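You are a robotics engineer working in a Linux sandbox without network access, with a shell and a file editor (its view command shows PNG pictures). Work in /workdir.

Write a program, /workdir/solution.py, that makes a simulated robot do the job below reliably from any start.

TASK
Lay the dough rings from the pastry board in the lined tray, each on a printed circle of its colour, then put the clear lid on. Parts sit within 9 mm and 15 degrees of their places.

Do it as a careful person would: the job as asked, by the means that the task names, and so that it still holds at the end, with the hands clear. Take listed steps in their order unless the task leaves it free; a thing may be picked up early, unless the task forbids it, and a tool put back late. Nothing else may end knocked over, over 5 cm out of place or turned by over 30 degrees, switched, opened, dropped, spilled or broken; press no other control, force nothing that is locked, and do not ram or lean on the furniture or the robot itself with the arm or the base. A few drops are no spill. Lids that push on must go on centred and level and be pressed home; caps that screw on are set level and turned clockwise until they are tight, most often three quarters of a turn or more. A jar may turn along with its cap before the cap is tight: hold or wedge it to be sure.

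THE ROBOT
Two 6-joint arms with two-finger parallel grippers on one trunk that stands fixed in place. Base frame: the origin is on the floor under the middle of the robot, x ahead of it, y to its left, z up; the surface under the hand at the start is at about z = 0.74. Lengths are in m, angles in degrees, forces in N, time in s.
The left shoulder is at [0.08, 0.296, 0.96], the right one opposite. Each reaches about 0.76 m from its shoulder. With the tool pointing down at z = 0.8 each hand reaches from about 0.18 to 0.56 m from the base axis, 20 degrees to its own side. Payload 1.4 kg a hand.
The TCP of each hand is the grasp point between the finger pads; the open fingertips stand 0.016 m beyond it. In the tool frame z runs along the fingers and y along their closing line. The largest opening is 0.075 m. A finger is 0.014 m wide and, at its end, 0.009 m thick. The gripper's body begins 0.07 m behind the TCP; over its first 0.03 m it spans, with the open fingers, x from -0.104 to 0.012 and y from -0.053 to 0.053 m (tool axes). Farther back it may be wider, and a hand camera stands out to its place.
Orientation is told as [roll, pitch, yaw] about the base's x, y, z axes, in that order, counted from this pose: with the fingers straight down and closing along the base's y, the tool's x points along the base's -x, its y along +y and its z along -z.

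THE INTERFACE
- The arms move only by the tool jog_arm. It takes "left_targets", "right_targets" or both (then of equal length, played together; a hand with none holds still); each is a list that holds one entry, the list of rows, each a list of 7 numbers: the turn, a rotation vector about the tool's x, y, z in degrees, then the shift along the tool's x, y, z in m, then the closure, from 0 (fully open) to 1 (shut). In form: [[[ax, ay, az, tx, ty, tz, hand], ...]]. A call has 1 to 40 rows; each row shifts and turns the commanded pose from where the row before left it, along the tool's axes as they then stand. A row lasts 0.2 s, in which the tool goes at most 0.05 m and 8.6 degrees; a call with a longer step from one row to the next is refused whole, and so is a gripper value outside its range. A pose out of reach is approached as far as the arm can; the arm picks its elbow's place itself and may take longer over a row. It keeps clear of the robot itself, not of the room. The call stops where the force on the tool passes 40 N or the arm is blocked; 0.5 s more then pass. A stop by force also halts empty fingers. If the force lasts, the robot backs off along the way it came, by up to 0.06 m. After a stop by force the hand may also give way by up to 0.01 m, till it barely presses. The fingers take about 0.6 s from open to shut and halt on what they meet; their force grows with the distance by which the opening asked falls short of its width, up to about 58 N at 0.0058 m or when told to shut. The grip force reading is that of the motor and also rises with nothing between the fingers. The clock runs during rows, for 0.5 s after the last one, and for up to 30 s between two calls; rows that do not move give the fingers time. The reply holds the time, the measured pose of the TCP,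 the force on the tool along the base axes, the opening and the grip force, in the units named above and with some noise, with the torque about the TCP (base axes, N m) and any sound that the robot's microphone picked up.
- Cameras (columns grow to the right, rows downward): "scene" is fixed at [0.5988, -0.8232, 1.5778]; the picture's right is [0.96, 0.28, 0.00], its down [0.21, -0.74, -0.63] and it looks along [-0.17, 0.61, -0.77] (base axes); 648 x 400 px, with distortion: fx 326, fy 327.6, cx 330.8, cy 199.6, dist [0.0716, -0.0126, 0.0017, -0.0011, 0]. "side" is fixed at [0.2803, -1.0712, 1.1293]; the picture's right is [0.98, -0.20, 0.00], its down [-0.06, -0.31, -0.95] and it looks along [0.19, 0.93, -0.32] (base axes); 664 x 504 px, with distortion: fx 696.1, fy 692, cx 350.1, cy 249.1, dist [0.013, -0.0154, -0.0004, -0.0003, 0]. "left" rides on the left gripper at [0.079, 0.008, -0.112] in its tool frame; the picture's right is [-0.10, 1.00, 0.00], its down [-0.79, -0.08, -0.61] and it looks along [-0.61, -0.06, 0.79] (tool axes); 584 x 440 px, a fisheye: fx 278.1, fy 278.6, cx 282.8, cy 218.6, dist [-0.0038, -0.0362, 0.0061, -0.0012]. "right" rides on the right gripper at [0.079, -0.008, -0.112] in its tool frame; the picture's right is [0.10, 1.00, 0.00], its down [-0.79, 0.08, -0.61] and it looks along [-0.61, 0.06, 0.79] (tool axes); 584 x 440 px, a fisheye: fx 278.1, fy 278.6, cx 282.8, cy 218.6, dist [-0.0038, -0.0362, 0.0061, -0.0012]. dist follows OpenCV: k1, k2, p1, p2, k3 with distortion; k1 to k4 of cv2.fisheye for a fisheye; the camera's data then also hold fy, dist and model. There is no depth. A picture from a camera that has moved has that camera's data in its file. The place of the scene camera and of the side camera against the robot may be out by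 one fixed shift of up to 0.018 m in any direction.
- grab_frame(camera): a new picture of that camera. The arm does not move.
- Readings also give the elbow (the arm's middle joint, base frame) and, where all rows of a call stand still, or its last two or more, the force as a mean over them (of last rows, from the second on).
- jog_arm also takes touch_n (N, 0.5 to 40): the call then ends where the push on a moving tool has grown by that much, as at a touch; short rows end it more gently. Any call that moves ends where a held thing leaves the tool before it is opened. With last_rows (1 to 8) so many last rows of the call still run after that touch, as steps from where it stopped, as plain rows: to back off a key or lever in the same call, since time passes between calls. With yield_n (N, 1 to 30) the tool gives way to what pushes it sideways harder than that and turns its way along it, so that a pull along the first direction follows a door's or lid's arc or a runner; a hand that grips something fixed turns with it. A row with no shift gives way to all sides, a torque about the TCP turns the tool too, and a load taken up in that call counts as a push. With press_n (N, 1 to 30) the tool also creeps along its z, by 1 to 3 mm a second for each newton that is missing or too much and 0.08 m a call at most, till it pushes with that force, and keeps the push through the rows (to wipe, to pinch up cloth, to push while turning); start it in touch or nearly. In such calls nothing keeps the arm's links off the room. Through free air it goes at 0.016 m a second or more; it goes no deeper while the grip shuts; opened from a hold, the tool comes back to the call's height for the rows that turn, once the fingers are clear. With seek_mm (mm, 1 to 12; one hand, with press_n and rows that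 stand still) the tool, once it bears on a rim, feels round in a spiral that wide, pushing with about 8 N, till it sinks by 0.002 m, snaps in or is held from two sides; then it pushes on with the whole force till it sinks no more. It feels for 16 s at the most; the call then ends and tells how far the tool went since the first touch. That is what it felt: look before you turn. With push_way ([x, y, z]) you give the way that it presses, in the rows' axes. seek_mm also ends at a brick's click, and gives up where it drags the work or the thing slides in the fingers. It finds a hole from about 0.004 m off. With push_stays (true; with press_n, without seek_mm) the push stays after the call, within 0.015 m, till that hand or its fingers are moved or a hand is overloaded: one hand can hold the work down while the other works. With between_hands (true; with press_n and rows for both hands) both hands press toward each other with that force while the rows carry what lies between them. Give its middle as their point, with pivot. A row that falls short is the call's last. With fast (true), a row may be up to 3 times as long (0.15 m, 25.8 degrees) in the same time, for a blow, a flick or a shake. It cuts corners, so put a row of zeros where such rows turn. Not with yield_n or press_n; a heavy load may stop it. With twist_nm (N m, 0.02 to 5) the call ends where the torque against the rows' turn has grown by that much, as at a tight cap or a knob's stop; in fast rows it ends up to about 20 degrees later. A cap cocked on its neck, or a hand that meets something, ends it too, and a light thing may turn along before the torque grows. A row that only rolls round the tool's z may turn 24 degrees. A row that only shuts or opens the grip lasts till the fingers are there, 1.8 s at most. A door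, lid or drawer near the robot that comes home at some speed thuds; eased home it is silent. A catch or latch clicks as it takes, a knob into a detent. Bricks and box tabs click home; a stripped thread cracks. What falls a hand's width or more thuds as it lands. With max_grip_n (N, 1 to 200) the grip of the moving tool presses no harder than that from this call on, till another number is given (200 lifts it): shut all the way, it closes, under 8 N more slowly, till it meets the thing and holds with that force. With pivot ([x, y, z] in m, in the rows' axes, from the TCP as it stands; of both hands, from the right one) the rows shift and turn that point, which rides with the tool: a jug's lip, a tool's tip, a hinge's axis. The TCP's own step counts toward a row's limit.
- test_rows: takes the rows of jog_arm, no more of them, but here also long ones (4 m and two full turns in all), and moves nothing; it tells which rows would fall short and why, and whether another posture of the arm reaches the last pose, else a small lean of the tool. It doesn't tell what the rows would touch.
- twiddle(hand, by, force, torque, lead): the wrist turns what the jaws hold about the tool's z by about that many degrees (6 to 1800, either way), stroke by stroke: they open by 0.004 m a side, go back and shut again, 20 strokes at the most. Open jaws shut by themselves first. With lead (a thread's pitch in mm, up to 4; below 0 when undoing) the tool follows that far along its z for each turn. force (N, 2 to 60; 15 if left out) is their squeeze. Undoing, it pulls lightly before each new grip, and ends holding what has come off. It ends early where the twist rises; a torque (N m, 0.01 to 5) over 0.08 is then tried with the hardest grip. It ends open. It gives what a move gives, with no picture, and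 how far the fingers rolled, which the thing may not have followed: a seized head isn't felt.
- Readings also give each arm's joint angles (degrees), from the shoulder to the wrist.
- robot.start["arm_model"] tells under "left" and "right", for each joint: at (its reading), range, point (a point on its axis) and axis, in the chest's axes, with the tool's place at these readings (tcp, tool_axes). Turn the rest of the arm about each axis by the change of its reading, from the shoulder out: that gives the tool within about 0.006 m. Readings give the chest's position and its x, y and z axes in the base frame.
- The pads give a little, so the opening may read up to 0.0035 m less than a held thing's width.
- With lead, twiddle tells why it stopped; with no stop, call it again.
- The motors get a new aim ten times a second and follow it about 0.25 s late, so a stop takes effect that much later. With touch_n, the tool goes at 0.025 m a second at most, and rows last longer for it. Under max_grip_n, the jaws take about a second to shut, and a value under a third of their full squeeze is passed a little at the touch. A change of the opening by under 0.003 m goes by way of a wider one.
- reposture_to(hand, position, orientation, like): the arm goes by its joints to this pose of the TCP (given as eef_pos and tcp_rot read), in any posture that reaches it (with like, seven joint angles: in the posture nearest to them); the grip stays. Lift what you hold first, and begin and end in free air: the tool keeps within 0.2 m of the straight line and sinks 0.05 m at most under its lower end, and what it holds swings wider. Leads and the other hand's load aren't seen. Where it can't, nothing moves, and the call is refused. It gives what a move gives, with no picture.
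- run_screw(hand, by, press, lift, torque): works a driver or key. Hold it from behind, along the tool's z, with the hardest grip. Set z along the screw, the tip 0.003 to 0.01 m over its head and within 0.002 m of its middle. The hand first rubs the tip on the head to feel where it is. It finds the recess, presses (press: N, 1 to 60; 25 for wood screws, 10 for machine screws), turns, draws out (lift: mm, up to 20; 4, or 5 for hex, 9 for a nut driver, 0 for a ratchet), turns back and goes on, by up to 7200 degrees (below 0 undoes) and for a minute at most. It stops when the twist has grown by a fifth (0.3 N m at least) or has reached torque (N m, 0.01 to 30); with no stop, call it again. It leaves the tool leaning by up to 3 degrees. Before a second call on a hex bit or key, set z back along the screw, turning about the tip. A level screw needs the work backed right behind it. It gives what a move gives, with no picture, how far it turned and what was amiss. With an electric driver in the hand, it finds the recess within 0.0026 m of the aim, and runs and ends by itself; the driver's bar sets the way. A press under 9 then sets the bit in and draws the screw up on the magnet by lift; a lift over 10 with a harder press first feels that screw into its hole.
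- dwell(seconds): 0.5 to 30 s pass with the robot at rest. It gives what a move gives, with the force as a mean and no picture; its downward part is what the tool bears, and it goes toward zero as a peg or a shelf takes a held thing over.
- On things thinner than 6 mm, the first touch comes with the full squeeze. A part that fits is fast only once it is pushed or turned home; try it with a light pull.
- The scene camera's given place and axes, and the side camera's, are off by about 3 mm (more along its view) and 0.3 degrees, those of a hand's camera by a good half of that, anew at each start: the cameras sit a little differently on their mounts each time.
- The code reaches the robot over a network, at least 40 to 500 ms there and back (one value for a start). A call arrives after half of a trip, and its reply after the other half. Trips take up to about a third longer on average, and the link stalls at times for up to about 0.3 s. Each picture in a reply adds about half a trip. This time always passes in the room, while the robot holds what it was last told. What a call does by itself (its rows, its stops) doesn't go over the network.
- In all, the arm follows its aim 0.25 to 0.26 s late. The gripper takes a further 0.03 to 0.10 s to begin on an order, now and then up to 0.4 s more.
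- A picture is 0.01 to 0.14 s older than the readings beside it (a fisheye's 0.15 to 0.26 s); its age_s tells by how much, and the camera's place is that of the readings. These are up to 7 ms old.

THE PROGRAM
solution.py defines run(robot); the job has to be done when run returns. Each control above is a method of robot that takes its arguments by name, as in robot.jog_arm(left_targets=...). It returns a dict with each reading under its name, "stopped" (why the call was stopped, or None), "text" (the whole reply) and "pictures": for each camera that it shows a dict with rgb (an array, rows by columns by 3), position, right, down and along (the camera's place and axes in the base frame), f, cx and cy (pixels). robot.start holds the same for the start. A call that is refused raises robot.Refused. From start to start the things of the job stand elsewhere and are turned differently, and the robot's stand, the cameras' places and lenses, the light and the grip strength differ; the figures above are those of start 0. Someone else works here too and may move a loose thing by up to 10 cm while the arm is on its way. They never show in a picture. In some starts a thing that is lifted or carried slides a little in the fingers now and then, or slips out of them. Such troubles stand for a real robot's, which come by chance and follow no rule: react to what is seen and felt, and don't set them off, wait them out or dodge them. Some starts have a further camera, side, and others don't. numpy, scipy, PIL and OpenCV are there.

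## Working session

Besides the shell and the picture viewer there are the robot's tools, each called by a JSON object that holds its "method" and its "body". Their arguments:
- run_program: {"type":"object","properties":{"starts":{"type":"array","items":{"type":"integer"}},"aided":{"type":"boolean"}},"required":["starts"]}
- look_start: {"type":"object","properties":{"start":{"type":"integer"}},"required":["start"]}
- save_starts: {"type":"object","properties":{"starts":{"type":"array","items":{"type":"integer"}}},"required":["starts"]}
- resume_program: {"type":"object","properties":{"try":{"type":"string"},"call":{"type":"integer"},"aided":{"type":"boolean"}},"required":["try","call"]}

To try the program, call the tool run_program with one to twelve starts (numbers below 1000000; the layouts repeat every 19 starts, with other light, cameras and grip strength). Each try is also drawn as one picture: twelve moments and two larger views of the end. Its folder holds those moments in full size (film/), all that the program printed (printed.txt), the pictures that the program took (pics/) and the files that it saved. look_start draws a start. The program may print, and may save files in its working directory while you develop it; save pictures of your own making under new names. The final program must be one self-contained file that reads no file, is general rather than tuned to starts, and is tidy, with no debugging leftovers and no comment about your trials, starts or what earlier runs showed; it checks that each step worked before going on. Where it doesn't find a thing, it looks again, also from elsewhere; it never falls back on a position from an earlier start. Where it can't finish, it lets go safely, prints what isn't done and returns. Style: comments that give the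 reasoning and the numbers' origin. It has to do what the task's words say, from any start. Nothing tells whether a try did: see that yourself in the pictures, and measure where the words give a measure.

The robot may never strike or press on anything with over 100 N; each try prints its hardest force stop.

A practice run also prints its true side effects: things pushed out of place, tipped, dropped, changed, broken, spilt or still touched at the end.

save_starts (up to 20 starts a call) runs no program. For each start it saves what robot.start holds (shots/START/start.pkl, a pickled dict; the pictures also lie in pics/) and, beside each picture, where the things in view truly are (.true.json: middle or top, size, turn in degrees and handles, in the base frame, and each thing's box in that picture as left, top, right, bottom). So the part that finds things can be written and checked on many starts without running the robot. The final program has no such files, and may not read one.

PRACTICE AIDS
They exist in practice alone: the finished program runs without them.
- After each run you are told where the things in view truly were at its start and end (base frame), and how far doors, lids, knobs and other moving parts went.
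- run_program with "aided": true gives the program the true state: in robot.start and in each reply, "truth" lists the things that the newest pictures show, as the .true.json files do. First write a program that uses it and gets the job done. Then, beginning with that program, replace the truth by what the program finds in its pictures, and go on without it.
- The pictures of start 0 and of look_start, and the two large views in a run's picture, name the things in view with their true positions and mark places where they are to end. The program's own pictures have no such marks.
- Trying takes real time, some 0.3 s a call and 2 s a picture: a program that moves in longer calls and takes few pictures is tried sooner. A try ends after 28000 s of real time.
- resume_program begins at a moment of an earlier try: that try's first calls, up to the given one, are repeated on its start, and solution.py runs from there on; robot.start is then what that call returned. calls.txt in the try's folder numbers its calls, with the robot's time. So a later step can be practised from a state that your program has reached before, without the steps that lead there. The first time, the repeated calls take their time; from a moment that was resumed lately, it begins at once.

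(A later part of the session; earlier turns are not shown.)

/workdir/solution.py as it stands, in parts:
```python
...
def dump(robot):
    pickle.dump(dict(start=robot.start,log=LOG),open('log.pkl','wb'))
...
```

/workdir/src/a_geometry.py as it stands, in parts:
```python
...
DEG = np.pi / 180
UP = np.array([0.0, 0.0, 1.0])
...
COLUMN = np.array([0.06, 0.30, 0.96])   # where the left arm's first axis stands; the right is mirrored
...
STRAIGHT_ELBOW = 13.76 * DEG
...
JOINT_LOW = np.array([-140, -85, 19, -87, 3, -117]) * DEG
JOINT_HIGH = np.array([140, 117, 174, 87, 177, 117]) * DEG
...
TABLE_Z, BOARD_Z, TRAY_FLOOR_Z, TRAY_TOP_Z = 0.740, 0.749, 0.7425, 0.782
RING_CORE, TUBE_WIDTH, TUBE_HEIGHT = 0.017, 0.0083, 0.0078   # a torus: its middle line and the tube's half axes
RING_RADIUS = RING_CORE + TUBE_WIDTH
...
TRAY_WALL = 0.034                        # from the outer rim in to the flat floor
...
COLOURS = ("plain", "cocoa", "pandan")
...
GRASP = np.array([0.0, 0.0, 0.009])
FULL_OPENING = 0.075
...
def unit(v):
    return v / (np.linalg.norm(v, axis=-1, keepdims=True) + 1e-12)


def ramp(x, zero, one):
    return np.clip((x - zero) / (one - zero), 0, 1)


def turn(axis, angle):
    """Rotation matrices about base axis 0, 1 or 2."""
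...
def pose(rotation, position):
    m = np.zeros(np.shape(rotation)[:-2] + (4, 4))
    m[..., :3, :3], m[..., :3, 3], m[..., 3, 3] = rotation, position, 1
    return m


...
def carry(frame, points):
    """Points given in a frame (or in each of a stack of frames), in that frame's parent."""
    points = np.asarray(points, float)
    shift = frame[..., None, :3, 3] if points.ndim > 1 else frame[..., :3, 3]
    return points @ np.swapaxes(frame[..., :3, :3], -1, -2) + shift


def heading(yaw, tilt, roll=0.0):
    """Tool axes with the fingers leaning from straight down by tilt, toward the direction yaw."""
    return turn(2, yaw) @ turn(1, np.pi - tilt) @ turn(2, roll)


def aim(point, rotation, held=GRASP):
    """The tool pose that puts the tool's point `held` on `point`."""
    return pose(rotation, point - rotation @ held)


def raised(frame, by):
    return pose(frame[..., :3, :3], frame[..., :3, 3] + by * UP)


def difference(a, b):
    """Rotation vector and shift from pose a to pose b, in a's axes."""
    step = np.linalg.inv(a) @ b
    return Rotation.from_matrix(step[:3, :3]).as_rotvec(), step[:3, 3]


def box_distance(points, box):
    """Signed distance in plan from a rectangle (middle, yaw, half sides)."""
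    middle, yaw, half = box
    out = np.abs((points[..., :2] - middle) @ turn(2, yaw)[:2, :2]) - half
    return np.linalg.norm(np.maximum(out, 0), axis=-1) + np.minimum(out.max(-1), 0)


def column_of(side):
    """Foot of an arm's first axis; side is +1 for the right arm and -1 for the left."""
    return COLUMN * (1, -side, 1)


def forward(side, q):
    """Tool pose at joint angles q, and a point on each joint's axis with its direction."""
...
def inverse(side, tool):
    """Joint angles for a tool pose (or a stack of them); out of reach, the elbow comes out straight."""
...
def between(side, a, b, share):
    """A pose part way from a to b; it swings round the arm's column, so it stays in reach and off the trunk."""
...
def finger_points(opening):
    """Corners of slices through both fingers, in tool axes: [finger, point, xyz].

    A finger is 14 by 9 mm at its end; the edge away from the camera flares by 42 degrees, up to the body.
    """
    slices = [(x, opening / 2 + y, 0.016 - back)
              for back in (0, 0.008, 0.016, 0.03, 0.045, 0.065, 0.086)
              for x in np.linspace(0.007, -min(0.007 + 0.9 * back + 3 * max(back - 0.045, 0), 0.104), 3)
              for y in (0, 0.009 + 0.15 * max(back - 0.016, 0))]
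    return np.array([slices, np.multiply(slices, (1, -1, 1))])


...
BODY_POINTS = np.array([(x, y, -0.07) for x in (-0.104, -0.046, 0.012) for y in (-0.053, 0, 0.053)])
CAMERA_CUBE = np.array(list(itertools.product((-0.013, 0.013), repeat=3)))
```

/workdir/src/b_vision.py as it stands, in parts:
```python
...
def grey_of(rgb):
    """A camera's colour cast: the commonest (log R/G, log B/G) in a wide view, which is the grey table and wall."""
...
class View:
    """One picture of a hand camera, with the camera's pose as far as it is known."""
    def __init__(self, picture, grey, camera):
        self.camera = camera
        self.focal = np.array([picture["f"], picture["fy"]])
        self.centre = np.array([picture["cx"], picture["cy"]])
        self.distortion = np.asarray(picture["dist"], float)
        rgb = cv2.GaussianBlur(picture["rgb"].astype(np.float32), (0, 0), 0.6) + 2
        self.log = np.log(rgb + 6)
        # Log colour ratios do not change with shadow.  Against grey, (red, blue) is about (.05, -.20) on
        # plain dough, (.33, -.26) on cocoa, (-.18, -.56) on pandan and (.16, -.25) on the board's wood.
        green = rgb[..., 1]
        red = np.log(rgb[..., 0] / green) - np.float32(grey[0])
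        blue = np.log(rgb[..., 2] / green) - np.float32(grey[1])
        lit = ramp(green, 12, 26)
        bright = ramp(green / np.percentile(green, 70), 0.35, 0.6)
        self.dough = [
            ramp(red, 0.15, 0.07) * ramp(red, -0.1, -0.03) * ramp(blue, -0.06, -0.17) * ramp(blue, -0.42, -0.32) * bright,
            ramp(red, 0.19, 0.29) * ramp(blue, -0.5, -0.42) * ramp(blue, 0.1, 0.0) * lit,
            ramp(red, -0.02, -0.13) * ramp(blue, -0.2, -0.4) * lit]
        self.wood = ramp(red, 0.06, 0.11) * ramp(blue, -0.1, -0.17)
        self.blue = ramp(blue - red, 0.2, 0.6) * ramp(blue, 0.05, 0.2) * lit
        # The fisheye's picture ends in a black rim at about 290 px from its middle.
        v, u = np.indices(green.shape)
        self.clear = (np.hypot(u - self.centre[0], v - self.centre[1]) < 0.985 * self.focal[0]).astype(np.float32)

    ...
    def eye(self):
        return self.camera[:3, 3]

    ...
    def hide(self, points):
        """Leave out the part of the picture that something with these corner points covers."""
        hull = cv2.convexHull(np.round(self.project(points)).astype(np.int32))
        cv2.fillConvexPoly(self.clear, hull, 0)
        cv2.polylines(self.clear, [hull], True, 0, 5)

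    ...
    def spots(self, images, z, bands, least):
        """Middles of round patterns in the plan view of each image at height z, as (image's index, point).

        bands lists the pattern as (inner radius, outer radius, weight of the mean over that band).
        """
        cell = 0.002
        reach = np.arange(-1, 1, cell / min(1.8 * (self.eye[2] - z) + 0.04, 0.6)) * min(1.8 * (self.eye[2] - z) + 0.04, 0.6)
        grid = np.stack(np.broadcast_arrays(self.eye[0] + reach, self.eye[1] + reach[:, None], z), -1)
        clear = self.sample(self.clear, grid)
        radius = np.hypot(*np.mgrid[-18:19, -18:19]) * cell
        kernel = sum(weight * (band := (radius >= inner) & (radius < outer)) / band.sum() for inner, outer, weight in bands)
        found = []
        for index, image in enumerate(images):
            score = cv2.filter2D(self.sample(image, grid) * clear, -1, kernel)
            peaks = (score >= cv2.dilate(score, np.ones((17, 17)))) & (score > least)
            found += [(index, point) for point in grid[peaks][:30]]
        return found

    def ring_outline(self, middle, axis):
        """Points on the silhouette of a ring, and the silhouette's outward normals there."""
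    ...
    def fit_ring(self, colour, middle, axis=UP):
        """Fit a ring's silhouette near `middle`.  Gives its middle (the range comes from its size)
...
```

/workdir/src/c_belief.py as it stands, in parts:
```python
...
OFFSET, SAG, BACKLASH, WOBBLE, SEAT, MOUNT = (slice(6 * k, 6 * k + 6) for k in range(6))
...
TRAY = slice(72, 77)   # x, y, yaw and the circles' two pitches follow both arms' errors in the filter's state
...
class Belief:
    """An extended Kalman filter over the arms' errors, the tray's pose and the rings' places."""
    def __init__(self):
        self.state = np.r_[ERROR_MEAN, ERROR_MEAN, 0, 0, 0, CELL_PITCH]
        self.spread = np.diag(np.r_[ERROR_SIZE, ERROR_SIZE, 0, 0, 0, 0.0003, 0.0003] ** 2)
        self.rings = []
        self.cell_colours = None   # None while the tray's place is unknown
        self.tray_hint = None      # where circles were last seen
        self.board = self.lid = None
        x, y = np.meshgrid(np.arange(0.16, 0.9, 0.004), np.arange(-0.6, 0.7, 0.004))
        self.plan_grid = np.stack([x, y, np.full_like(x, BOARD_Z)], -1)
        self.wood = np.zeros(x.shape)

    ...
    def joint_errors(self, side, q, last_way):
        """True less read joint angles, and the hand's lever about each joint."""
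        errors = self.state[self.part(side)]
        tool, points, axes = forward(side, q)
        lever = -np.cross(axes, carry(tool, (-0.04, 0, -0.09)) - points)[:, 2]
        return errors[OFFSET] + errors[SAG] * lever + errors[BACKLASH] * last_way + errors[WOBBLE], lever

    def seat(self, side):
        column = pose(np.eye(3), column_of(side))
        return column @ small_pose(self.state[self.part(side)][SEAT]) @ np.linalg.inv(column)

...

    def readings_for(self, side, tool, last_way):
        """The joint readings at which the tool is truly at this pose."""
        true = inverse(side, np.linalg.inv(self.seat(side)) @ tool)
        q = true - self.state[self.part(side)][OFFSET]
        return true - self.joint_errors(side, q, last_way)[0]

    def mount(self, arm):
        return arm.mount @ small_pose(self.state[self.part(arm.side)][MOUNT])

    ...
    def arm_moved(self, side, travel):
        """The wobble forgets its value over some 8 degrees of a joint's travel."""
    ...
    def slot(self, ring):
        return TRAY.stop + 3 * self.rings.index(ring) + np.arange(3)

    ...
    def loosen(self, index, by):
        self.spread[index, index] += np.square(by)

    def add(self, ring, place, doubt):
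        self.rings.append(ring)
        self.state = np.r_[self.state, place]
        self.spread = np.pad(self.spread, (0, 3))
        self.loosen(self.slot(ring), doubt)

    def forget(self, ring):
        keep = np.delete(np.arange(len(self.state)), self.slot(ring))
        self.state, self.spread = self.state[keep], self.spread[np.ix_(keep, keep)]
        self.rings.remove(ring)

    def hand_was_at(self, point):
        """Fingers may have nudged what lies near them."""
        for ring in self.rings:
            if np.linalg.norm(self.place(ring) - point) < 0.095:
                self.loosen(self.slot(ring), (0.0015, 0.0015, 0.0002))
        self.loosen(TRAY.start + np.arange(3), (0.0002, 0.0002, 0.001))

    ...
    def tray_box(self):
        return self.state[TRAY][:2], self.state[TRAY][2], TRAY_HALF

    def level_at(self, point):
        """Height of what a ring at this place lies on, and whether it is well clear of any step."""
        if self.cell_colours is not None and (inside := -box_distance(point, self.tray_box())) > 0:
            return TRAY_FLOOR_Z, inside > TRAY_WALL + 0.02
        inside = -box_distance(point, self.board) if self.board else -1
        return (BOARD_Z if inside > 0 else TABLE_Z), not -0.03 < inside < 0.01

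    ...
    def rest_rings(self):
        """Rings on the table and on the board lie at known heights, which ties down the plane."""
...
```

View /workdir/view/a.png

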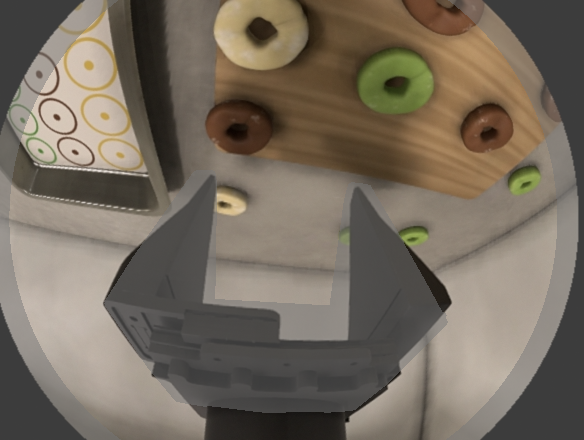

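```bash
cd /workdir; python3 - <<'E'
import re
p='src/b_vision.py'; s=open(p).read()
s=s.replace("< 0.985 * self.focal[0]","< 1.03 * self.focal[0]")
s=s.replace("""        cell = 0.002
        reach = np.arange(-1, 1, cell / min(1.8 * (self.eye[2] - z) + 0.04, 0.6)) * min(1.8 * (self.eye[2] - z) + 0.04, 0.6)
""","""        cell, extent = 0.002, np.clip(1.8 * (self.eye[2] - z) + 0.04, 0.1, 0.6)
        reach = np.arange(-extent, extent, cell)
""")
open(p,'w').write(s)
p='src/a_geometry.py'; s=open(p).read()
s=s.replace("0.009 + 0.15 * max(back - 0.016, 0)","0.009 + 0.22 * max(back - 0.025, 0)")
open(p,'w').write(s)
p='src/c_belief.py'; s=open(p).read()
a=s.index("    def readings_for"); b=s.index("    def mount(")
s=s[:a]+'''    def readings_for(self, side, tool):
        """The joint readings, backlash aside, at which the tool is truly at this pose (or these like poses)."""
        true = inverse(side, np.linalg.inv(self.seat(side)) @ tool)
        q = np.median(true.reshape(-1, 6), 0) - self.state[self.part(side)][OFFSET]
        return true - self.joint_errors(side, q, 0)[0]

'''+s[b:]
open(p,'w').write(s)
E
cat > src/d_arm.py <<'E'

# ---------------------------------------------------------------- arms

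# By how much the command must lead each joint, in degrees: a constant, a part by the way it turns (its
# friction), and both again per metre of the hand's lever beyond the usual.  These are starting values.
LEAD = np.array([[0, -0.1, -0.1, 0.05, 0, 0], [0.3, 1.3, 0.85, 0.6, 0.55, 0.57], [0] * 6, [0, 2, 0, 3, 0, 0]]).T * DEG
LEAD_DOUBT = np.array([0.15, 0.12, 1.0, 1.0]) * DEG
USUAL_LEVER = np.array([0, 0.35, 0.25, 0.05, 0, 0])
STICKING = np.array([0.1, 0.18, 0.2, 0.18, 0.14, 0.14]) * DEG   # scatter of where a joint comes to rest
GENTLE_GRIP = 8   # N: a ring weighs about 0.2 N, and dough is soft


class Setback(Exception):
    """A step did not work out; the job goes on from a new look."""


def camera_pose(picture):
    axes = np.stack([picture["right"], picture["down"], picture["along"]], 1)
    return pose(Rotation.from_matrix(axes).as_matrix(), picture["position"])


class Arm:
    """Moves one arm to true poses, and looks through its camera."""

    def __init__(self, robot, hand, belief):
        self.robot, self.hand, self.belief = robot, hand, belief
        self.side = 1 if hand == "right" else -1
        self.command = self.read_pose(robot.start)   # rows are steps from the commanded pose, so it is tracked
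        self.q, self.last_way = inverse(self.side, self.command), np.zeros(6)
        self.opening, self.closure = robot.start[hand + "_opening"], 0.0
        picture = robot.start["pictures"].get(hand) or self.picture()
        self.mount = np.linalg.inv(self.command) @ camera_pose(picture)
        self.greys = [grey_of(picture["rgb"])]
        self.lead, self.lead_spread = LEAD.copy(), np.tile(np.diag(LEAD_DOUBT**2), (6, 1, 1))

    @property
    def tool(self):
        return self.belief.tool(self.side, self.q, self.last_way)

    def read_pose(self, reply):
        turned = Rotation.from_euler("xyz", reply[self.hand + "_tcp_rot"], degrees=True).as_matrix()
        return pose(turned @ heading(0, 0), reply[self.hand + "_eef_pos"])

    def note(self, q):
        """Take new joint readings; a joint that moved has its backlash on the side of its command."""
        travel = np.abs(q - self.q)
        pull = np.clip((inverse(self.side, self.command) - q) / (0.1 * DEG), -1, 1)
        self.last_way = np.where(travel > 0.15 * DEG, pull, self.last_way)
        self.belief.arm_moved(self.side, travel)
        self.q = q

    def picture(self):
        return self.robot.grab_frame(camera=self.hand)["pictures"][self.hand]

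    def view(self):
        """A new picture, without the parts that the gripper covers."""
        picture = self.picture()
        self.note(inverse(self.side, camera_pose(picture) @ np.linalg.inv(self.mount)))
        camera = self.belief.camera(self)
        if camera[2, 3] > TABLE_Z + 0.25:   # from lower down, board or paper would fill the view
            self.greys.append(grey_of(picture["rgb"]))
        view = View(picture, np.median(self.greys, 0), camera)
        for part in (*finger_points(self.opening), BODY_POINTS):
            view.hide(carry(self.tool, part))
        return view

    def send(self, rows, **options):
        reply = self.robot.jog_arm(**{self.hand + "_targets": [rows]}, **options)
        self.opening = reply[self.hand + "_opening"]
        self.note(inverse(self.side, self.read_pose(reply)))
        trouble = reply["stopped"] or next((key for key in reply if "out of reach" in key), None)
        if trouble:
            # Where the command was left is not told; a move to the pose as read makes it known again.
            self.command = self.read_pose(reply)
            reply = self.robot.reposture_to(hand=self.hand, position=reply[self.hand + "_eef_pos"],
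                                            orientation=reply[self.hand + "_tcp_rot"])
            self.note(inverse(self.side, self.read_pose(reply)))
            raise Setback(f"the {self.hand} arm stopped: {trouble}")

    def set_opening(self, opening):
        self.closure = float(np.clip(1 - opening / FULL_OPENING, 0, 1))

    def grip(self, opening, force=GENTLE_GRIP):
        self.set_opening(opening)
        self.send([[0.0] * 6 + [self.closure]] * 2, max_grip_n=force)

    def lead_terms(self, q, way):
        lever = self.belief.joint_errors(self.side, q, 0)[1] - USUAL_LEVER
        return np.stack([np.ones(6), way, lever, way * lever], 1)

    def learn_lead(self, way, moved):
        """Refine each moved joint's lead from where it came to rest (recursive least squares)."""
        lag, terms = inverse(self.side, self.command) - self.q, self.lead_terms(self.q, way)
        for j in np.flatnonzero(moved):
            self.lead_spread[j] += np.diag((0.1 * LEAD_DOUBT) ** 2)
            cross = self.lead_spread[j] @ terms[j]
            gain = cross / (terms[j] @ cross + STICKING[j] ** 2)
            self.lead[j] += gain * np.clip(lag[j] - self.lead[j] @ terms[j], -3 * STICKING[j], 3 * STICKING[j])
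            self.lead_spread[j] -= np.outer(gain, cross)

    def follow(self, path, free=True):
        """Lead the joints along a path of readings (backlash aside).

        Friction holds a joint until its command is up to 1.5 degrees ahead, a centimetre or two at the
        hand.  So each command leads by that much, changing sides a row before its joint turns back;
        the command of a joint that is to stay sits in the middle, where it can't creep.
        """
        backlash = self.belief.state[self.belief.part(self.side)][BACKLASH]
        stations, ways, way = [self.q + backlash * self.last_way], [], np.zeros(6)
        for q in path:
            step = q - stations[-1]
            moving = (step * way > 0) | (np.abs(step) > 0.08 * DEG)
            way = np.where(moving, np.sign(step), way)
            stations.append(np.where(moving, q, stations[-1]))
            ways.append(way)
        rows, commands, last = [], [self.command], inverse(self.side, self.command)
        for q, ahead in zip(stations, ways + [way]):
            lead = (self.lead * self.lead_terms(q, ahead)).sum(1) - backlash * np.where(ahead, ahead, self.last_way)
            q = np.clip(q + lead, JOINT_LOW, JOINT_HIGH)
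            rotation, shift = difference(commands[-1], forward(self.side, q)[0])
            # A row may go 0.05 m and 8.6 degrees.
            count = 1 + int(max(np.linalg.norm(shift) / 0.044, np.linalg.norm(rotation) / (7.5 * DEG)))
            for k in range(1, count + 1):
                commands.append(forward(self.side, last + (q - last) * k / count)[0])
                rotation, shift = difference(*commands[-2:])
                rows.append([*map(float, rotation / DEG), *map(float, shift), self.closure])
            last = q
        rows.append([0.0] * 6 + [self.closure])   # lets the arm come to rest before it is read
        for first in range(0, len(rows), 40):
            self.command = commands[min(first + 40, len(commands) - 1)]
            self.send(rows[first:first + 40])
        if free:
            self.learn_lead(way, (stations[-1] - stations[max(len(stations) - 5, 0)]) * way > 0.3 * DEG)

    def go(self, *goals, stride=0.028, free=True):
        """Go through true tool poses, easing in and out of each; stride is the mean length of a row."""
        path, here = [], self.tool
        for goal in goals:
            rotation, shift = difference(here, goal)
            count = 2 + int(max(np.linalg.norm(shift) / stride, np.linalg.norm(rotation) / (4.5 * DEG)))
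            for share in (1 - np.cos(np.linspace(0, np.pi, count + 1)[1:])) / 2:
                path.append(self.belief.readings_for(self.side, between(self.side, here, goal, share)))
            here = goal
        self.follow(path, free)

    def trim(self, goal, points=(GRASP,), across=0.0015, height=0.003):
        """Bring points of the tool to where `goal` has them.  Every joint that moves stops a little off,
        so only those are moved that gain more than they risk: mostly the wrist's.  Gives the miss in plan."""
        points, weights = np.array(points), np.array([1, 1, across / height])
        for tries_left in range(4, -1, -1):
            at = carry(self.tool, points)
            miss = (carry(goal, points) - at) * weights
            if not tries_left or max(np.linalg.norm(miss[:, :2], axis=1).max(), np.abs(miss[:, 2]).max()) < across:
                break
            _, pivots, axes = forward(self.side, self.q)
            slopes = (np.cross(axes[:, None], at - pivots[:, None]) * weights).reshape(6, -1).T
            choices = []
            for used in itertools.product((0, 1), repeat=6):
                part = slopes * used
                stay = len(points) * (0.0004 / DEG) ** 2   # a degree of turning counts like 0.4 mm of miss
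                step = np.linalg.solve(part.T @ part + stay * np.eye(6), part.T @ miss.ravel())
                left = np.square(miss.ravel() - part @ step).sum() + stay * step @ step + np.square(part * STICKING).sum()
                choices.append((left, used, step))
            _, used, step = min(choices, key=lambda choice: choice[0])
            if not any(used):
                break
            start = self.q + self.belief.state[self.belief.part(self.side)][BACKLASH] * self.last_way
            self.follow([start + 0.7 * step, start + step])
        return np.linalg.norm(miss[:, :2], axis=1).max()

E
cat > src/e_planner.py <<'E'

# ---------------------------------------------------------------- choosing grasps

# Beyond 46 degrees of tilt the camera would meet the table; yaws count from the arm's own direction.
TILTS = np.r_[-30:31:6, 34:47:3] * DEG
YAWS = np.arange(-72, 73, 6) * DEG
CARRY_Z = TRAY_TOP_Z + 0.04   # a carried ring clears the tray's rim by 3 cm
NO_WAY = 1e3


class Grasps:
    """Every tilt and yaw with which one arm could hold a ring at one place, and what speaks against each."""

    def __init__(self, belief, arm, point, but=None):
        reach = point - column_of(arm.side)
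        self.rotations = heading(np.arctan2(reach[1], reach[0]) + YAWS, TILTS[:, None])
        tools = aim(point, self.rotations)
        self.cost = reach_cost(belief, arm, tools)
        self.cost += ((TILTS[:, None] - 12 * DEG) / (25 * DEG)) ** 2 + (YAWS / (60 * DEG)) ** 2
        self.room = np.zeros(self.cost.shape)
        if (able := self.cost < NO_WAY).any():
            self.room[able], crowding = room_for_hand(belief, arm, tools[able], 2 * RING_RADIUS + 0.008, point[2], but)
            self.cost[able] += crowding
        self.by_tilt = self.cost.min(1)

    def best(self, tilt_costs):
        """The best grasp given a further cost for each tilt: its cost, tool axes and opening."""
        cost = self.cost + tilt_costs[:, None]
        index = np.unravel_index(cost.argmin(), cost.shape)
        # The room beside each finger is shared between its inner and its outer face.
        gap = np.clip((self.room[index] + 0.004) / 2, 0.0035, 0.011)
        return cost[index], self.rotations[index], 2 * (RING_RADIUS + gap)


def tilt_change_cost(tilts, held_at):
    """A ring set down at another tilt than it was taken with lands on its edge; a few degrees do no harm."""
    change = np.abs(tilts - held_at)
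    return np.where(change < 10 * DEG, (change / (4 * DEG)) ** 2, NO_WAY)


def reach_cost(belief, arm, tools):
    """The joints need room for the command's lead, down there and above; a near straight elbow steers badly."""
    low, high = (belief.readings_for(arm.side, raised(tools, by)) for by in (-0.003, 0.06))
    margin = np.minimum(np.minimum(low, high) - JOINT_LOW, JOINT_HIGH - np.maximum(low, high)).min(-1)
    bend = low[..., 2] + belief.state[belief.part(arm.side)][OFFSET][2] - STRAIGHT_ELBOW
    cost = 2 * ramp(margin, 8 * DEG, 0) ** 2 + 5 * ramp(bend, 35 * DEG, 8 * DEG) ** 2
    return np.where((margin > 1.5 * DEG) & (bend > 9 * DEG), cost, NO_WAY)


def room_at(belief, points, waist, but=None):
    """About how far each point is from the things that stand higher than a ring lying with its middle at `waist`."""
    z, room = points[..., 2], np.full(points.shape[:-1], 0.05)
    middle = points.reshape(-1, 3).mean(0)
    for ring in belief.rings:
        place = belief.place(ring)
        if ring is not but and place[2] > waist - 0.013 and np.linalg.norm(place - middle) < 0.25:
            beside = np.linalg.norm(points[..., :2] - place[:2], axis=-1) - RING_RADIUS
            room = np.minimum(room, np.maximum(beside, z - place[2] - TUBE_HEIGHT))
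    if belief.board and waist < BOARD_Z + 0.002:
        room = np.minimum(room, np.maximum(box_distance(points, belief.board), z - BOARD_Z))
    if belief.cell_colours is not None:
        outside = box_distance(points, belief.tray_box())
        off_slope = 0.5 * (z - TRAY_FLOOR_Z) - 0.87 * (outside + TRAY_WALL)   # its walls rise at 60 degrees
        room = np.minimum(room, np.max([outside, z - TRAY_TOP_Z, off_slope], 0))
    return room


def room_for_hand(belief, arm, tools, opening, waist, but=None):
    """The fingers' room at each tool pose, and a cost for all parts of the hand that come near something."""
    fingers = carry(tools, finger_points(opening).reshape(-1, 3))
    bulk = carry(tools, np.r_[BODY_POINTS, arm.mount[:3, 3] + CAMERA_CUBE])
    finger_room = room_at(belief, fingers, waist, but).min(-1)
    bulk_room = np.minimum(room_at(belief, bulk, waist, but), bulk[..., 2] - waist + TUBE_HEIGHT).min(-1)
    hand = np.concatenate([fingers, bulk], -2)
    # The robot's own deck ends at x = 0.15 and z = 0.85, and the arms stand on it in columns 7 cm in radius.
    own_room = np.minimum(np.maximum(hand[..., 0] - 0.15, hand[..., 2] - 0.83),
                          np.linalg.norm(np.abs(hand[..., :2]) - COLUMN[:2], axis=-1) - 0.07).min(-1)
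    # A wall may stand a hand's width beyond the outermost ring; the cameras can't tell how near.
    wall_room = belief.outermost + 0.08 - hand[..., 1].max(-1)
    cost = (np.maximum(0.008 - finger_room, 0) / 0.0035) ** 2 + (np.maximum(0.018 - bulk_room, 0) / 0.006) ** 2
    cost += (np.maximum(0.035 - own_room, 0) / 0.008) ** 2 + (np.maximum(0.02 - wall_room, 0) / 0.01) ** 2
    return finger_room, np.where((bulk_room > 0.001) & (own_room > 0.012), cost, NO_WAY)

E
cat > src/f_job.py <<'E'

# ---------------------------------------------------------------- the job

# Survey stations as (azimuth toward the robot's middle, radius, hand's yaw from radial, tilt), in degrees
# and m.  The yaws differ so that the wrist's errors show.  The left hand keeps inside its own shoulder.
SURVEY = {"right": [(25, 0.27, -10, -5), (5, 0.36, 15, 3), (15, 0.46, -25, 12), (45, 0.44, -15, 12), (55, 0.36, 15, 0)],
          "left": [(45, 0.38, 10, 3), (50, 0.27, -10, -6), (10, 0.24, 25, -8), (8, 0.36, 30, 3), (10, 0.5, 15, 18),
                   (28, 0.52, -15, 20)]}
SURVEY_Z = 0.93
RELAY_COST = 4   # what setting a ring down and taking it anew counts, beside the costs of the grasps


class Held:
    """The ring in a hand: its middle and axis in tool axes, and the tilt at which it lies level."""

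    def __init__(self, arm, ring, place):
        self.arm, self.ring = arm, ring
        self.middle = carry(np.linalg.inv(arm.tool), place) * (1, 0, 1)   # the jaws centre it
        self.axis = arm.tool[2, :3].copy()
        self.tilt = np.arctan2(-self.axis[0], -self.axis[2])


class Job:
    def __init__(self, robot):
        self.belief = Belief()
        self.arms = [Arm(robot, hand, self.belief) for hand in ("right", "left")]
        self.active = None
        self.held = None

    # -- getting about

    def station(self, arm, azimuth, radius, yaw, tilt, z=SURVEY_Z):
        azimuth, yaw = arm.side * azimuth * DEG, arm.side * yaw * DEG
        position = column_of(arm.side) * (1, 1, 0) + radius * turn(2, azimuth)[:, 0] + z * UP
        return pose(heading(azimuth + yaw, tilt * DEG), position)

    def rise(self, arm):
        """The poses that lift a hand straight up to carrying height, if it is lower."""
        short = CARRY_Z - carry(arm.tool, GRASP)[2]
        return [raised(arm.tool, short)] if short > 0.012 else []

    def park(self, arm):
        arm.go(*self.rise(arm), self.station(arm, -25 if arm.side > 0 else 0, 0.25, 0, 5, 0.97))

    def travel(self, arm, goal):
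        """Go to a pose over the things; the other arm first gets out of the way."""
        if self.active is not arm:
            self.park(next(other for other in self.arms if other is not arm))
            self.active = arm
        arm.go(*self.rise(arm), goal)

    def look(self, arm):
        view = arm.view()
        if self.held and self.held.arm is arm:
            self.check_held(view)
        self.belief.see(arm, view)
        return view

    def look_at(self, point, swing=0):
        """Look at a point from above with the nearer arm, or the one that is busy."""
        arm = self.held.arm if self.held else min(self.arms, key=lambda a: np.linalg.norm(point - column_of(a.side)))
        reach = point - column_of(arm.side)
        azimuth = np.clip(arm.side * np.arctan2(reach[1], reach[0]) / DEG + swing, 0 if arm.side < 0 else -40, 60)
        radius = np.clip(np.hypot(*reach[:2]) - 0.04, 0.24, 0.54)
        self.travel(arm, self.station(arm, azimuth, radius, -swing, np.interp(radius, (0.24, 0.4, 0.54), (-8, 2, 20))))
        return self.look(arm)

    def survey(self, round_number=0):
        """Look over the whole table; later rounds stand a little differently."""
        for arm in self.arms:
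            for azimuth, radius, yaw, tilt in SURVEY[arm.hand]:
                shift = round_number % 3
                self.travel(arm, self.station(arm, azimuth + 4 * shift, radius, yaw * (1 - shift), tilt + 2 * shift))
                self.look(arm)
        self.belief.rest_rings()

    def find_tray(self):
        for swing in (0, -12, 12, -24):
            if self.belief.cell_colours is None and self.belief.tray_hint is not None:
                self.look_at(self.belief.tray_hint, swing)
        if self.belief.cell_colours is None:
            raise Setback("the tray was not found")

    # -- one ring

    def check_held(self, view):
        """Find the ring in the hand anew, as it may have slid, and leave it out of the picture."""
        held, tool = self.held, self.held.arm.tool
        axis = tool[:3, :3] @ held.axis
        expected = carry(tool, held.middle)
        clear, view.clear = view.clear, np.ones_like(view.clear)
        seeds = [expected + tool[:3, :3] @ step for step in ((0, 0, 0), (0, 0, 0.006), (0.006, 0, 0), (-0.006, 0, 0))]
        fits = [fit for seed in seeds if (fit := view.fit_ring(held.ring.colour, seed, axis))]
        view.clear = clear
        if fits:
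            change = max(fits, key=lambda fit: fit[1])[0] - expected
            sight = unit(expected - view.eye)
            if np.linalg.norm(change) < 0.005:   # its size gives the range to 2 mm only, less well than the grasp did
                change -= 0.7 * (change @ sight) * sight
            held.middle = held.middle + change @ tool[:3, :3]
        view.hide(view.ring_outline(carry(tool, held.middle), axis)[0])

    def pick(self, arm, ring, tilt_costs):
        belief = self.belief
        planned = belief.place(ring)
        _, rotation, opening = Grasps(belief, arm, planned, ring).best(tilt_costs)
        arm.set_opening(opening)
        self.travel(arm, raised(aim(planned, rotation), max(CARRY_Z - planned[2], 0.04)))
        for height in (0.025, 0.004):
            self.look(arm)
            if ring not in belief.rings or np.linalg.norm(belief.place(ring) - planned) > 0.01:
                raise Setback("a ring is not where it was")
            goal = aim(belief.place(ring), rotation)
            arm.go(raised(goal, height), stride=0.012)
        arm.trim(raised(goal, 0.003), across=0.002)
        arm.go(raised(arm.tool, goal[2, 3] - arm.tool[2, 3] - 0.001), free=False)
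        place = belief.place(ring)
        arm.grip(0)
        belief.hand_was_at(place)
        if not 0.04 < arm.opening < 0.056:
            arm.grip(opening)
            raise Setback(f"the jaws closed to {arm.opening:.3f} m, not on a ring")
        belief.forget(ring)
        self.held = Held(arm, ring, place)

    def lay(self, target):
        """Set the held ring down at target(), which follows the belief as the pictures refine it."""
        held, arm, belief = self.held, self.held.arm, self.belief
        planned = target()
        cost, rotation, opening = Grasps(belief, arm, planned).best(tilt_change_cost(TILTS, held.tilt))
        self.travel(arm, raised(aim(planned, rotation, held.middle), CARRY_Z - planned[2]))
        for height in (0.025, 0.004):
            self.look(arm)
            if belief.cell_colours is None or not self.free_for_ring(target()):
                raise Setback("the place for a ring has moved or is taken")
            goal = aim(target(), rotation, held.middle)
            arm.go(raised(goal, height), stride=0.012)
        arm.trim(raised(goal, 0.003), [held.middle])
        arm.go(raised(arm.tool, goal[2, 3] - arm.tool[2, 3]), free=False)
        place = carry(arm.tool, held.middle) * (1, 1, 0) + planned[2] * UP
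        arm.grip(opening)
        self.held = None
        held.ring.layings += 1
        belief.hand_was_at(place)
        belief.add(held.ring, place, (0.003, 0.003, 0.0015))
        arm.go(*self.rise(arm), stride=0.015)
        self.look(arm)

    # -- what to do next

    def free_for_ring(self, point, but=None, gap=-0.004):
        return all(np.linalg.norm((self.belief.place(ring) - point)[:2]) > 2 * RING_RADIUS + gap
                   for ring in self.belief.rings if ring is not but)

    def seat_of(self, cell):
        return self.belief.cells()[cell] + TUBE_HEIGHT * UP

    def loose_rings(self):
        """Rings that don't lie on a circle of their colour.  Half of the task's 9 mm is allowed, since the
        pictures err too; after two tries a little more."""
        belief, loose = self.belief, []
        for ring in belief.rings:
            off = belief.place(ring) - self.seat_of(belief.cell_colours == ring.colour)
            if np.linalg.norm(off[:, :2], axis=1).min() > (0.0045 if ring.layings < 3 else 0.007) or off[0, 2] > 0.004:
                loose.append(ring)
        return loose

    def cell_for(self, ring):
        """Its own circle if it lies near one, else the farthest free one of its colour: then the camera,
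        which hangs low behind the hand at long reach, passes over empty paper."""
        belief = self.belief
        cells = [cell for cell in np.flatnonzero(belief.cell_colours == ring.colour) if self.free_for_ring(self.seat_of(cell), ring)]
        own = [cell for cell in cells if ring in belief.rings and np.linalg.norm(self.seat_of(cell) - belief.place(ring)) < 0.03]
        return max(own or cells, key=lambda cell: self.seat_of(cell)[0], default=None)

    def resting_places(self, but=None):
        """Flat, free places between the arms where a ring can wait: on the board, or else on the table."""
        places = []
        for x, y in itertools.product(np.arange(0.3, 0.6, 0.035), np.arange(-0.06, 0.25, 0.035)):
            point = np.array([x, y, 0])
            edge = box_distance(point, self.belief.board) if self.belief.board else 1
            if (edge < -0.032 or edge > 0.055) and box_distance(point, self.belief.tray_box()) > 0.06:
                point[2] = self.belief.level_at(point)[0] + TUBE_HEIGHT
                if self.free_for_ring(point, but, gap=0.015):
                    places.append(point)
        return places

    def plan(self, rings):
        """The best next move as (cost, arm, ring, cost of each tilt at its goal, cell or None, resting place or None)."""
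        belief, memory = self.belief, {}

        def by_tilt(arm, point, but=None):
            key = arm.side, tuple(point), but
            if key not in memory:
                memory[key] = Grasps(belief, arm, point, but).by_tilt
            return memory[key]

        def onward(costs):
            """For each tilt of taking, the least cost of setting down."""
            return (costs + tilt_change_cost(TILTS, TILTS[:, None])).min(1)

        moves, places = [], self.resting_places()
        for ring in rings:
            cell = self.cell_for(ring)
            in_hand = ring not in belief.rings
            near_goal = None if in_hand or box_distance(belief.place(ring), belief.tray_box()) > 0 else ring
            laying = [onward(by_tilt(arm, self.seat_of(cell), near_goal)) if cell is not None else 0 * TILTS for arm in self.arms]
            first = 0 if cell is None else -30 * self.seat_of(cell)[0]
            for arm, direct in zip(self.arms, laying):
                if in_hand and arm is not self.held.arm:
                    continue
                taking = (np.where(np.arange(len(TILTS)) == np.abs(TILTS - self.held.tilt).argmin(), 0, NO_WAY) if in_hand
                          else by_tilt(arm, belief.place(ring), ring))
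                if taking.min() >= NO_WAY:
                    continue
                extra = first + 3 * ring.failures + 0.7 * (arm is not self.active)
                if cell is not None and (cost := (taking + direct).min()) < NO_WAY:
                    moves.append((cost + extra, arm, ring, direct, cell, None))
                for place in places if cell is not None or near_goal or in_hand else []:
                    resting = onward(by_tilt(arm, place))
                    later = min((by_tilt(other, place) + costs).min() for other, costs in zip(self.arms, laying))
                    if (cost := (taking + resting).min() + later) < NO_WAY:
                        moves.append((cost + RELAY_COST + extra + (place[2] < BOARD_Z + 0.002), arm, ring, resting, None, place))
        return min(moves, key=lambda move: move[0], default=None)

    def move_one(self):
        """Carry one ring a step toward its circle.  False if there is none to move."""
        move = self.plan([self.held.ring] if self.held else self.loose_rings())
        if move is None:
            return False
        _, arm, ring, tilt_costs, cell, place = move
        try:
            if not self.held:
                self.pick(arm, ring, tilt_costs)
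            self.lay(lambda: place if cell is None else self.seat_of(cell))
        except Setback:
            ring.failures += 1
            raise
        return True

E
python3 - <<'E'
p='/workdir/src/c_belief.py'; s=open(p).read()
s=s.replace("        self.board = self.lid = None\n","        self.board = self.lid = None\n        self.outermost = COLUMN[1]   # how far to the left rings have lain\n")
s=s.replace("""        self.loosen(self.slot(ring), doubt)

""","""        self.loosen(self.slot(ring), doubt)
        self.outermost = max(self.outermost, place[1])

""")
open(p,'w').write(s)
E
cat > dev/wrap.py <<'E'

# ================= development logging (not part of the final program)
import pickle, time, traceback
LOG=[]; EV=[]
np.set_printoptions(precision=1,suppress=True,linewidth=220)
class Rec:
    def __init__(s,r): s._r=r; s.start=r.start; s.Refused=r.Refused; s.t=0; s.truth=r.start.get('truth'); s.n=0
    def __getattr__(s,n):
        f=getattr(s._r,n)
        def call(**k):
            r=f(**k); s.n+=1; s.t=r.get('time_s',s.t); s.last=r
            if r.get('truth'): s.truth=r['truth']
            LOG.append((n,k,r)); return r
        return call
def ev(*a): EV.append(' '.join(['%3d %5.0f'%(ROB.n,ROB.t),*map(str,a)]))
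def _patch():
    see,match,pick,lay,trim,follow,chk,grip,plan=Belief.see,Belief.match,Job.pick,Job.lay,Arm.trim,Arm.follow,Job.check_held,Arm.grip,Job.plan
    info={}
    def match2(s,*a):
        r=match(s,*a); info['m']=(len(r),len(a[-1])); return r
    def see2(s,arm,view):
        T0=arm.tool; old={r:s.place(r) for r in s.rings}; info['m']=None
        SNAP.append(dict(n=ROB.n,hand=arm.hand,q=arm.q.copy(),way=arm.last_way.copy(),opening=arm.opening,cam0=view.camera,grey=np.median(arm.greys,0),rings=[(r.colour,s.place(r)) for r in s.rings],clear=np.packbits(view.clear>0)))
        see(s,arm,view); SNAP[-1].update(cam=view.camera,tool=arm.tool,cells=s.cells(),board=s.board)
        ch=['+%d%s'%(r.colour,(s.place(r)*1000).round()) for r in s.rings if r not in old]+['-%d%s'%(r.colour,(p*1000).round()) for r,p in old.items() if r not in s.rings]+['~%d%s'%(r.colour,(s.place(r)-p)*1000) for r,p in old.items() if r in s.rings and np.linalg.norm(s.place(r)-p)>.003]
        ev('  see',arm.hand[0],info['m'],len(s.rings),'T' if s.cell_colours is not None else '-',(arm.tool[:3,3]-T0[:3,3])*1000,*ch)
    def pick2(s,arm,ring,tc):
        g=Grasps(s.belief,arm,s.belief.place(ring),ring); c,R,o=g.best(tc)
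        ev('PICK',arm.hand,COLOURS[ring.colour],(s.belief.place(ring)*1000).round(),'cost %.1f'%c,'yaw/tilt',round(np.arctan2(-R[0,1],R[1,1])/DEG),round(np.arctan2(-R[2,0],-R[2,2])/DEG),'open %.0f'%(o*1000)); pick(s,arm,ring,tc); ev('  held',s.held.middle*1000,'%.0f'%(s.held.tilt/DEG))
    def lay2(s,target):
        h=s.held; c,R,o=Grasps(s.belief,h.arm,target()).best(tilt_change_cost(TILTS,h.tilt))
        ev('LAY',(target()*1000).round(),'cost %.1f'%c,'yaw/tilt',round(np.arctan2(-R[0,1],R[1,1])/DEG),round(np.arctan2(-R[2,0],-R[2,2])/DEG),'open %.0f'%(o*1000)); lay(s,target)
        ev('  laid off',(s.belief.place(h.ring)-target())*1000 if h.ring in s.belief.rings else 'lost')
    def trim2(s,goal,points=(GRASP,),**k):
        m=lambda:(carry(s.tool,np.array(points))-carry(goal,np.array(points))).ravel()*1000
        a=m(); n=ROB.n; r=trim(s,goal,points,**k); ev('  trim',a,'->',m(),ROB.n-n); return r
    def follow2(s,path,free=True):
        q0=s.q.copy(); follow(s,path,free); bl=s.belief.state[s.belief.part(s.side)][BACKLASH]
        MOVES.append(dict(n=ROB.n,hand=s.hand,q0=q0,q=s.q.copy(),goal=path[-1],cmd=inverse(s.side,s.command),miss=s.q+bl*s.last_way-path[-1],free=free,rows=len(path),way=s.last_way.copy()))
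    def chk2(s,view):
        h=s.held; m=h.middle.copy(); T=h.arm.tool; c=view.clear; view.clear=np.ones_like(c); f=view.fit_ring(h.ring.colour,carry(T,m),T[:3,:3]@h.axis); view.clear=c
        chk(s,view); ev('  inhand',(carry(np.linalg.inv(T),f[0])*1000,round(f[1],2)) if f else None,'->',h.middle*1000)
    def grip2(s,*a,**k):
        grip(s,*a,**k); ev('  grip',s.opening,ROB.last[s.hand+'_grip_force'],'at',carry(s.tool,GRASP)*1000)
    def plan2(s,rings):
        t=time.process_time(); r=plan(s,rings); ev('plan',len(rings),'%.1fs'%(time.process_time()-t),r and '%.1f'%r[0]); return r
    Belief.see,Belief.match,Job.pick,Job.lay,Arm.trim,Arm.follow,Job.check_held,Arm.grip,Job.plan=see2,match2,pick2,lay2,trim2,follow2,chk2,grip2,plan2
SNAP=[]; MOVES=[]
_run=run
def run(robot):
    global ROB
    ROB=Rec(robot); _patch()
    try: _run(ROB)
    except Exception: EV.append(traceback.format_exc()); print(traceback.format_exc()[-1500:])
    finally:
        open('events.txt','w').write('\n'.join(EV)+'\n')
        for n,k,r in LOG:
            for p in r.get('pictures',{}).values(): p['rgb']=cv2.imencode('.png',p['rgb'])[1]
        pickle.dump(dict(start=robot.start,log=LOG,snap=SNAP,moves=MOVES),open('log.pkl','wb'))
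E
cat > dev/x1.py <<'E'
def run(robot):
    job=Job(robot); job.survey(); job.find_tray()
    B=job.belief; ev(B.board,B.state[TRAY]*1000)
    arm=job.arms[0]; lid=np.r_[B.state[TRAY][:2]+(0,-.285),.75]
    for sw in (0,15,-15): job.look_at(lid,sw)
    for z,t in((.86,10),(.81,20)):
        job.travel(arm,aim(lid*(1,1,0)+z*UP,heading(0,t*DEG))); job.look(arm)
    for i in range(6):
        try: job.move_one()
        except Setback as e: ev('SETBACK',e)
E
cat > build.sh <<'E'
#!/bin/bash
# build.sh [experiment file]  -> solution.py with logging;  build.sh final -> plain
cd /workdir
if [ "$1" = final ]; then cat src/[a-z]_*.py > solution.py; else cat src/[a-z]_*.py $1 dev/wrap.py > solution.py; fi
python3 -m pyflakes solution.py 2>/dev/null; python3 -c "import ast;ast.parse(open('solution.py').read())"; wc -l solution.py
E
chmod +x build.sh; ./build.sh dev/x1.py
```

```text
1250 solution.py
```

{"method": "run_program", "body": {"starts": [0,12]}}

```text
start 0: the program ran to its end; ended at 77 s after 37 calls; force stops 0; side effects: none; picture: runs/008_start0/film.png
truly, at the start (base frame, m): lined tray middle [0.454, -0.203, 0.761], turned -90.0 degrees; plain dough ring middle [0.267, 0.255, 0.757], turned -88.0 degrees; plain dough ring middle [0.417, -0.009, 0.757], turned 1.0 degrees; plain dough ring middle [0.344, 0.304, 0.748], turned 10.0 degrees; plain dough ring middle [0.287, 0.079, 0.757], turned -136.0 degrees; plain dough ring middle [0.636, -0.022, 0.748], turned 149.0 degrees; cocoa dough ring middle [0.358, 0.223, 0.757], turned -2.0 degrees; cocoa dough ring middle [0.502, -0.013, 0.757], turned -143.0 degrees; cocoa dough ring middle [0.288, 0.151, 0.757], turned 157.0 degrees; cocoa dough ring middle [0.359, 0.078,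 0.757], turned 132.0 degrees; cocoa dough ring middle [0.436, 0.176, 0.757], turned -47.0 degrees; pandan dough ring middle [0.287, 0.007, 0.757], turned -69.0 degrees; pandan dough ring middle [0.478, 0.31, 0.748], turned -128.0 degrees; pandan dough ring middle [0.688, 0.164, 0.748], turned 67.0 degrees; pandan dough ring middle [0.666, 0.252, 0.748], turned 47.0 degrees; pandan dough ring middle [0.431, 0.079, 0.757], turned 40.0 degrees
truly, at the end (base frame, m): lined tray middle [0.454, -0.203, 0.761], turned -90.0 degrees; plain dough ring middle [0.267, 0.255, 0.757], turned -88.0 degrees; plain dough ring middle [0.417, -0.009, 0.757], turned 1.0 degrees; plain dough ring middle [0.344, 0.304, 0.748], turned 10.0 degrees; plain dough ring middle [0.287, 0.079, 0.757], turned -136.0 degrees; plain dough ring middle [0.636, -0.022, 0.748], turned 149.0 degrees; cocoa dough ring middle [0.358, 0.223, 0.757], turned -2.0 degrees; cocoa dough ring middle [0.502, -0.013, 0.757], turned -143.0 degrees; cocoa dough ring middle [0.288, 0.151, 0.757], turned 157.0 degrees; cocoa dough ring middle [0.359, 0.078, 0.757], turned 132.0 degrees; cocoa dough ring middle [0.436, 0.176, 0.757], turned -47.0 degrees; pandan dough ring middle [0.287, 0.007, 0.757], turned -69.0 degrees; pandan dough ring middle [0.478, 0.31, 0.748], turned -128.0 degrees; pandan dough ring middle [0.688, 0.164, 0.748], turned 67.0 degrees; pandan dough ring middle [0.666, 0.252, 0.748], turned 47.0 degrees; pandan dough ring middle [0.431, 0.079, 0.757], turned 40.0 degrees
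(s.held.tilt/DEG))
                                                                                                                                                                                                             ~~~~^^^^^^^^^^^^^^^
  File "solution.py", line 1049, in pick
    self.travel(arm, raised(aim(planned, rotation), max(CARRY_Z - planned[2], 0.04)))
    ~~~~~~~~~~~^^^^^^^^^^^^^^^^^^^^^^^^^^^^^^^^^^^^^^^^^^^^^^^^^^^^^^^^^^^^^^^^^^^^^^
  File "solution.py", line 991, in travel
    arm.go(*self.rise(arm), goal)
    ~~~~~~^^^^^^^^^^^^^^^^^^^^^^^
  File "solution.py", line 832, in go
    self.follow(path, free)
    ~~~~~~~~~~~^^^^^^^^^^^^
  File "solution.py", line 1229, in follow2
    q0=s.q.copy(); follow(s,path,free); bl=s.belief.state[s.belief.part(s.side)][BACKLASH]
                   ~~~~~~^^^^^^^^^^^^^
  File "solution.py", line 819, in follow
    self.send(rows[first:first + 40])
    ~~~~~~~~~^^^^^^^^^^^^^^^^^^^^^^^^
  File "solution.py", line 763, in send
    reply = self.robot.reposture_to(hand=self.hand, position=reply[self.hand + "_eef_pos"],
                                    orientation=reply[self.hand + "_tcp_rot"])
  File "solution.py", line 1202, in call
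    r=f(**k); s.n+=1; s.t=r.get('time_s',s.t); s.last=r
    return self._answer()
           ~~~~~~~~~~~~^^
Refused: it found no way there; nothing moved

start 12: the program ran to its end; ended at 116 s after 53 calls; force stops 0; side effects: none; picture: runs/008_start12/film.png
truly, at the start (base frame, m): lined tray middle [0.595, -0.208, 0.761], turned -91.0 degrees; plain dough ring middle [0.731, 0.246, 0.748], turned 158.0 degrees; plain dough ring middle [0.459, 0.007, 0.757], turned -161.0 degrees; plain dough ring middle [0.591, 0.336, 0.748], turned -137.0 degrees; plain dough ring middle [0.53, 0.243, 0.757], turned -94.0 degrees; plain dough ring middle [0.569, -0.012, 0.757], turned 83.0 degrees; cocoa dough ring middle [0.458, 0.223, 0.757], turned -2.0 degrees; cocoa dough ring middle [0.724, -0.011, 0.748], turned 132.0 degrees; cocoa dough ring middle [0.388, 0.151, 0.757], turned 157.0 degrees; cocoa dough ring middle [0.459, 0.078, 0.757], turned 132.0 degrees; cocoa dough ring middle [0.604, 0.223, 0.757], turned 174.0 degrees; pandan dough ring middle [0.387, 0.007, 0.757], turned -69.0 degrees; pandan dough ring middle [0.366, 0.345, 0.748], turned -153.0 degrees; pandan dough ring middle [0.363, 0.234, 0.757], turned -119.0 degrees; pandan dough ring middle [0.779, 0.102, 0.748], turned -73.0 degrees; pandan dough ring middle [0.531, 0.079, 0.757], turned 40.0 degrees
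truly, at the end (base frame, m): lined tray middle [0.595, -0.208, 0.761], turned -91.0 degrees; plain dough ring middle [0.731, 0.246, 0.748], turned 158.0 degrees; plain dough ring middle [0.459, 0.007, 0.757], turned -161.0 degrees; plain dough ring middle [0.591, 0.336, 0.748], turned -137.0 degrees; plain dough ring middle [0.53, 0.243, 0.757], turned -94.0 degrees; plain dough ring middle [0.569, -0.012, 0.757], turned 83.0 degrees; cocoa dough ring middle [0.458, 0.223, 0.757], turned -2.0 degrees; cocoa dough ring middle [0.724, -0.011, 0.748], turned 132.0 degrees; cocoa dough ring middle [0.71, -0.211, 0.752], turned 110.0 degrees; cocoa dough ring middle [0.459, 0.079, 0.757], turned 132.0 degrees; cocoa dough ring middle [0.604, 0.223, 0.757], turned 174.0 degrees; pandan dough ring middle [0.387, 0.008, 0.757], turned -69.0 degrees; pandan dough ring middle [0.366, 0.345, 0.748], turned -153.0 degrees; pandan dough ring middle [0.363, 0.234, 0.757], turned -119.0 degrees; pandan dough ring middle [0.779, 0.102, 0.748], turned -73.0 degrees; pandan dough ring middle [0.531, 0.079, 0.757], turned 40.0 degrees
Traceback (most recent call last):
  File "solution.py", line 1244, in run
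    try: _run(ROB)
         ~~~~^^^^^
  File "solution.py", line 1190, in run
    try: job.move_one()
         ~~~~~~~~~~~~^^
  File "solution.py", line 1169, in move_one
    move = self.plan([self.held.ring] if self.held else self.loose_rings())
                                                        ~~~~~~~~~~~~~~~~^^
  File "solution.py", line 1105, in loose_rings
    if np.linalg.norm(off[:, :2], axis=1).min() > (0.0045 if ring.layings < 3 else 0.007) or off[0, 2] > 0.004:
       ~~~~~~~~~~~~~~~~~~~~~~~~~~~~~~~~~~~~~~^^
ValueError: zero-size array to reduction operation minimum which has no identity
```

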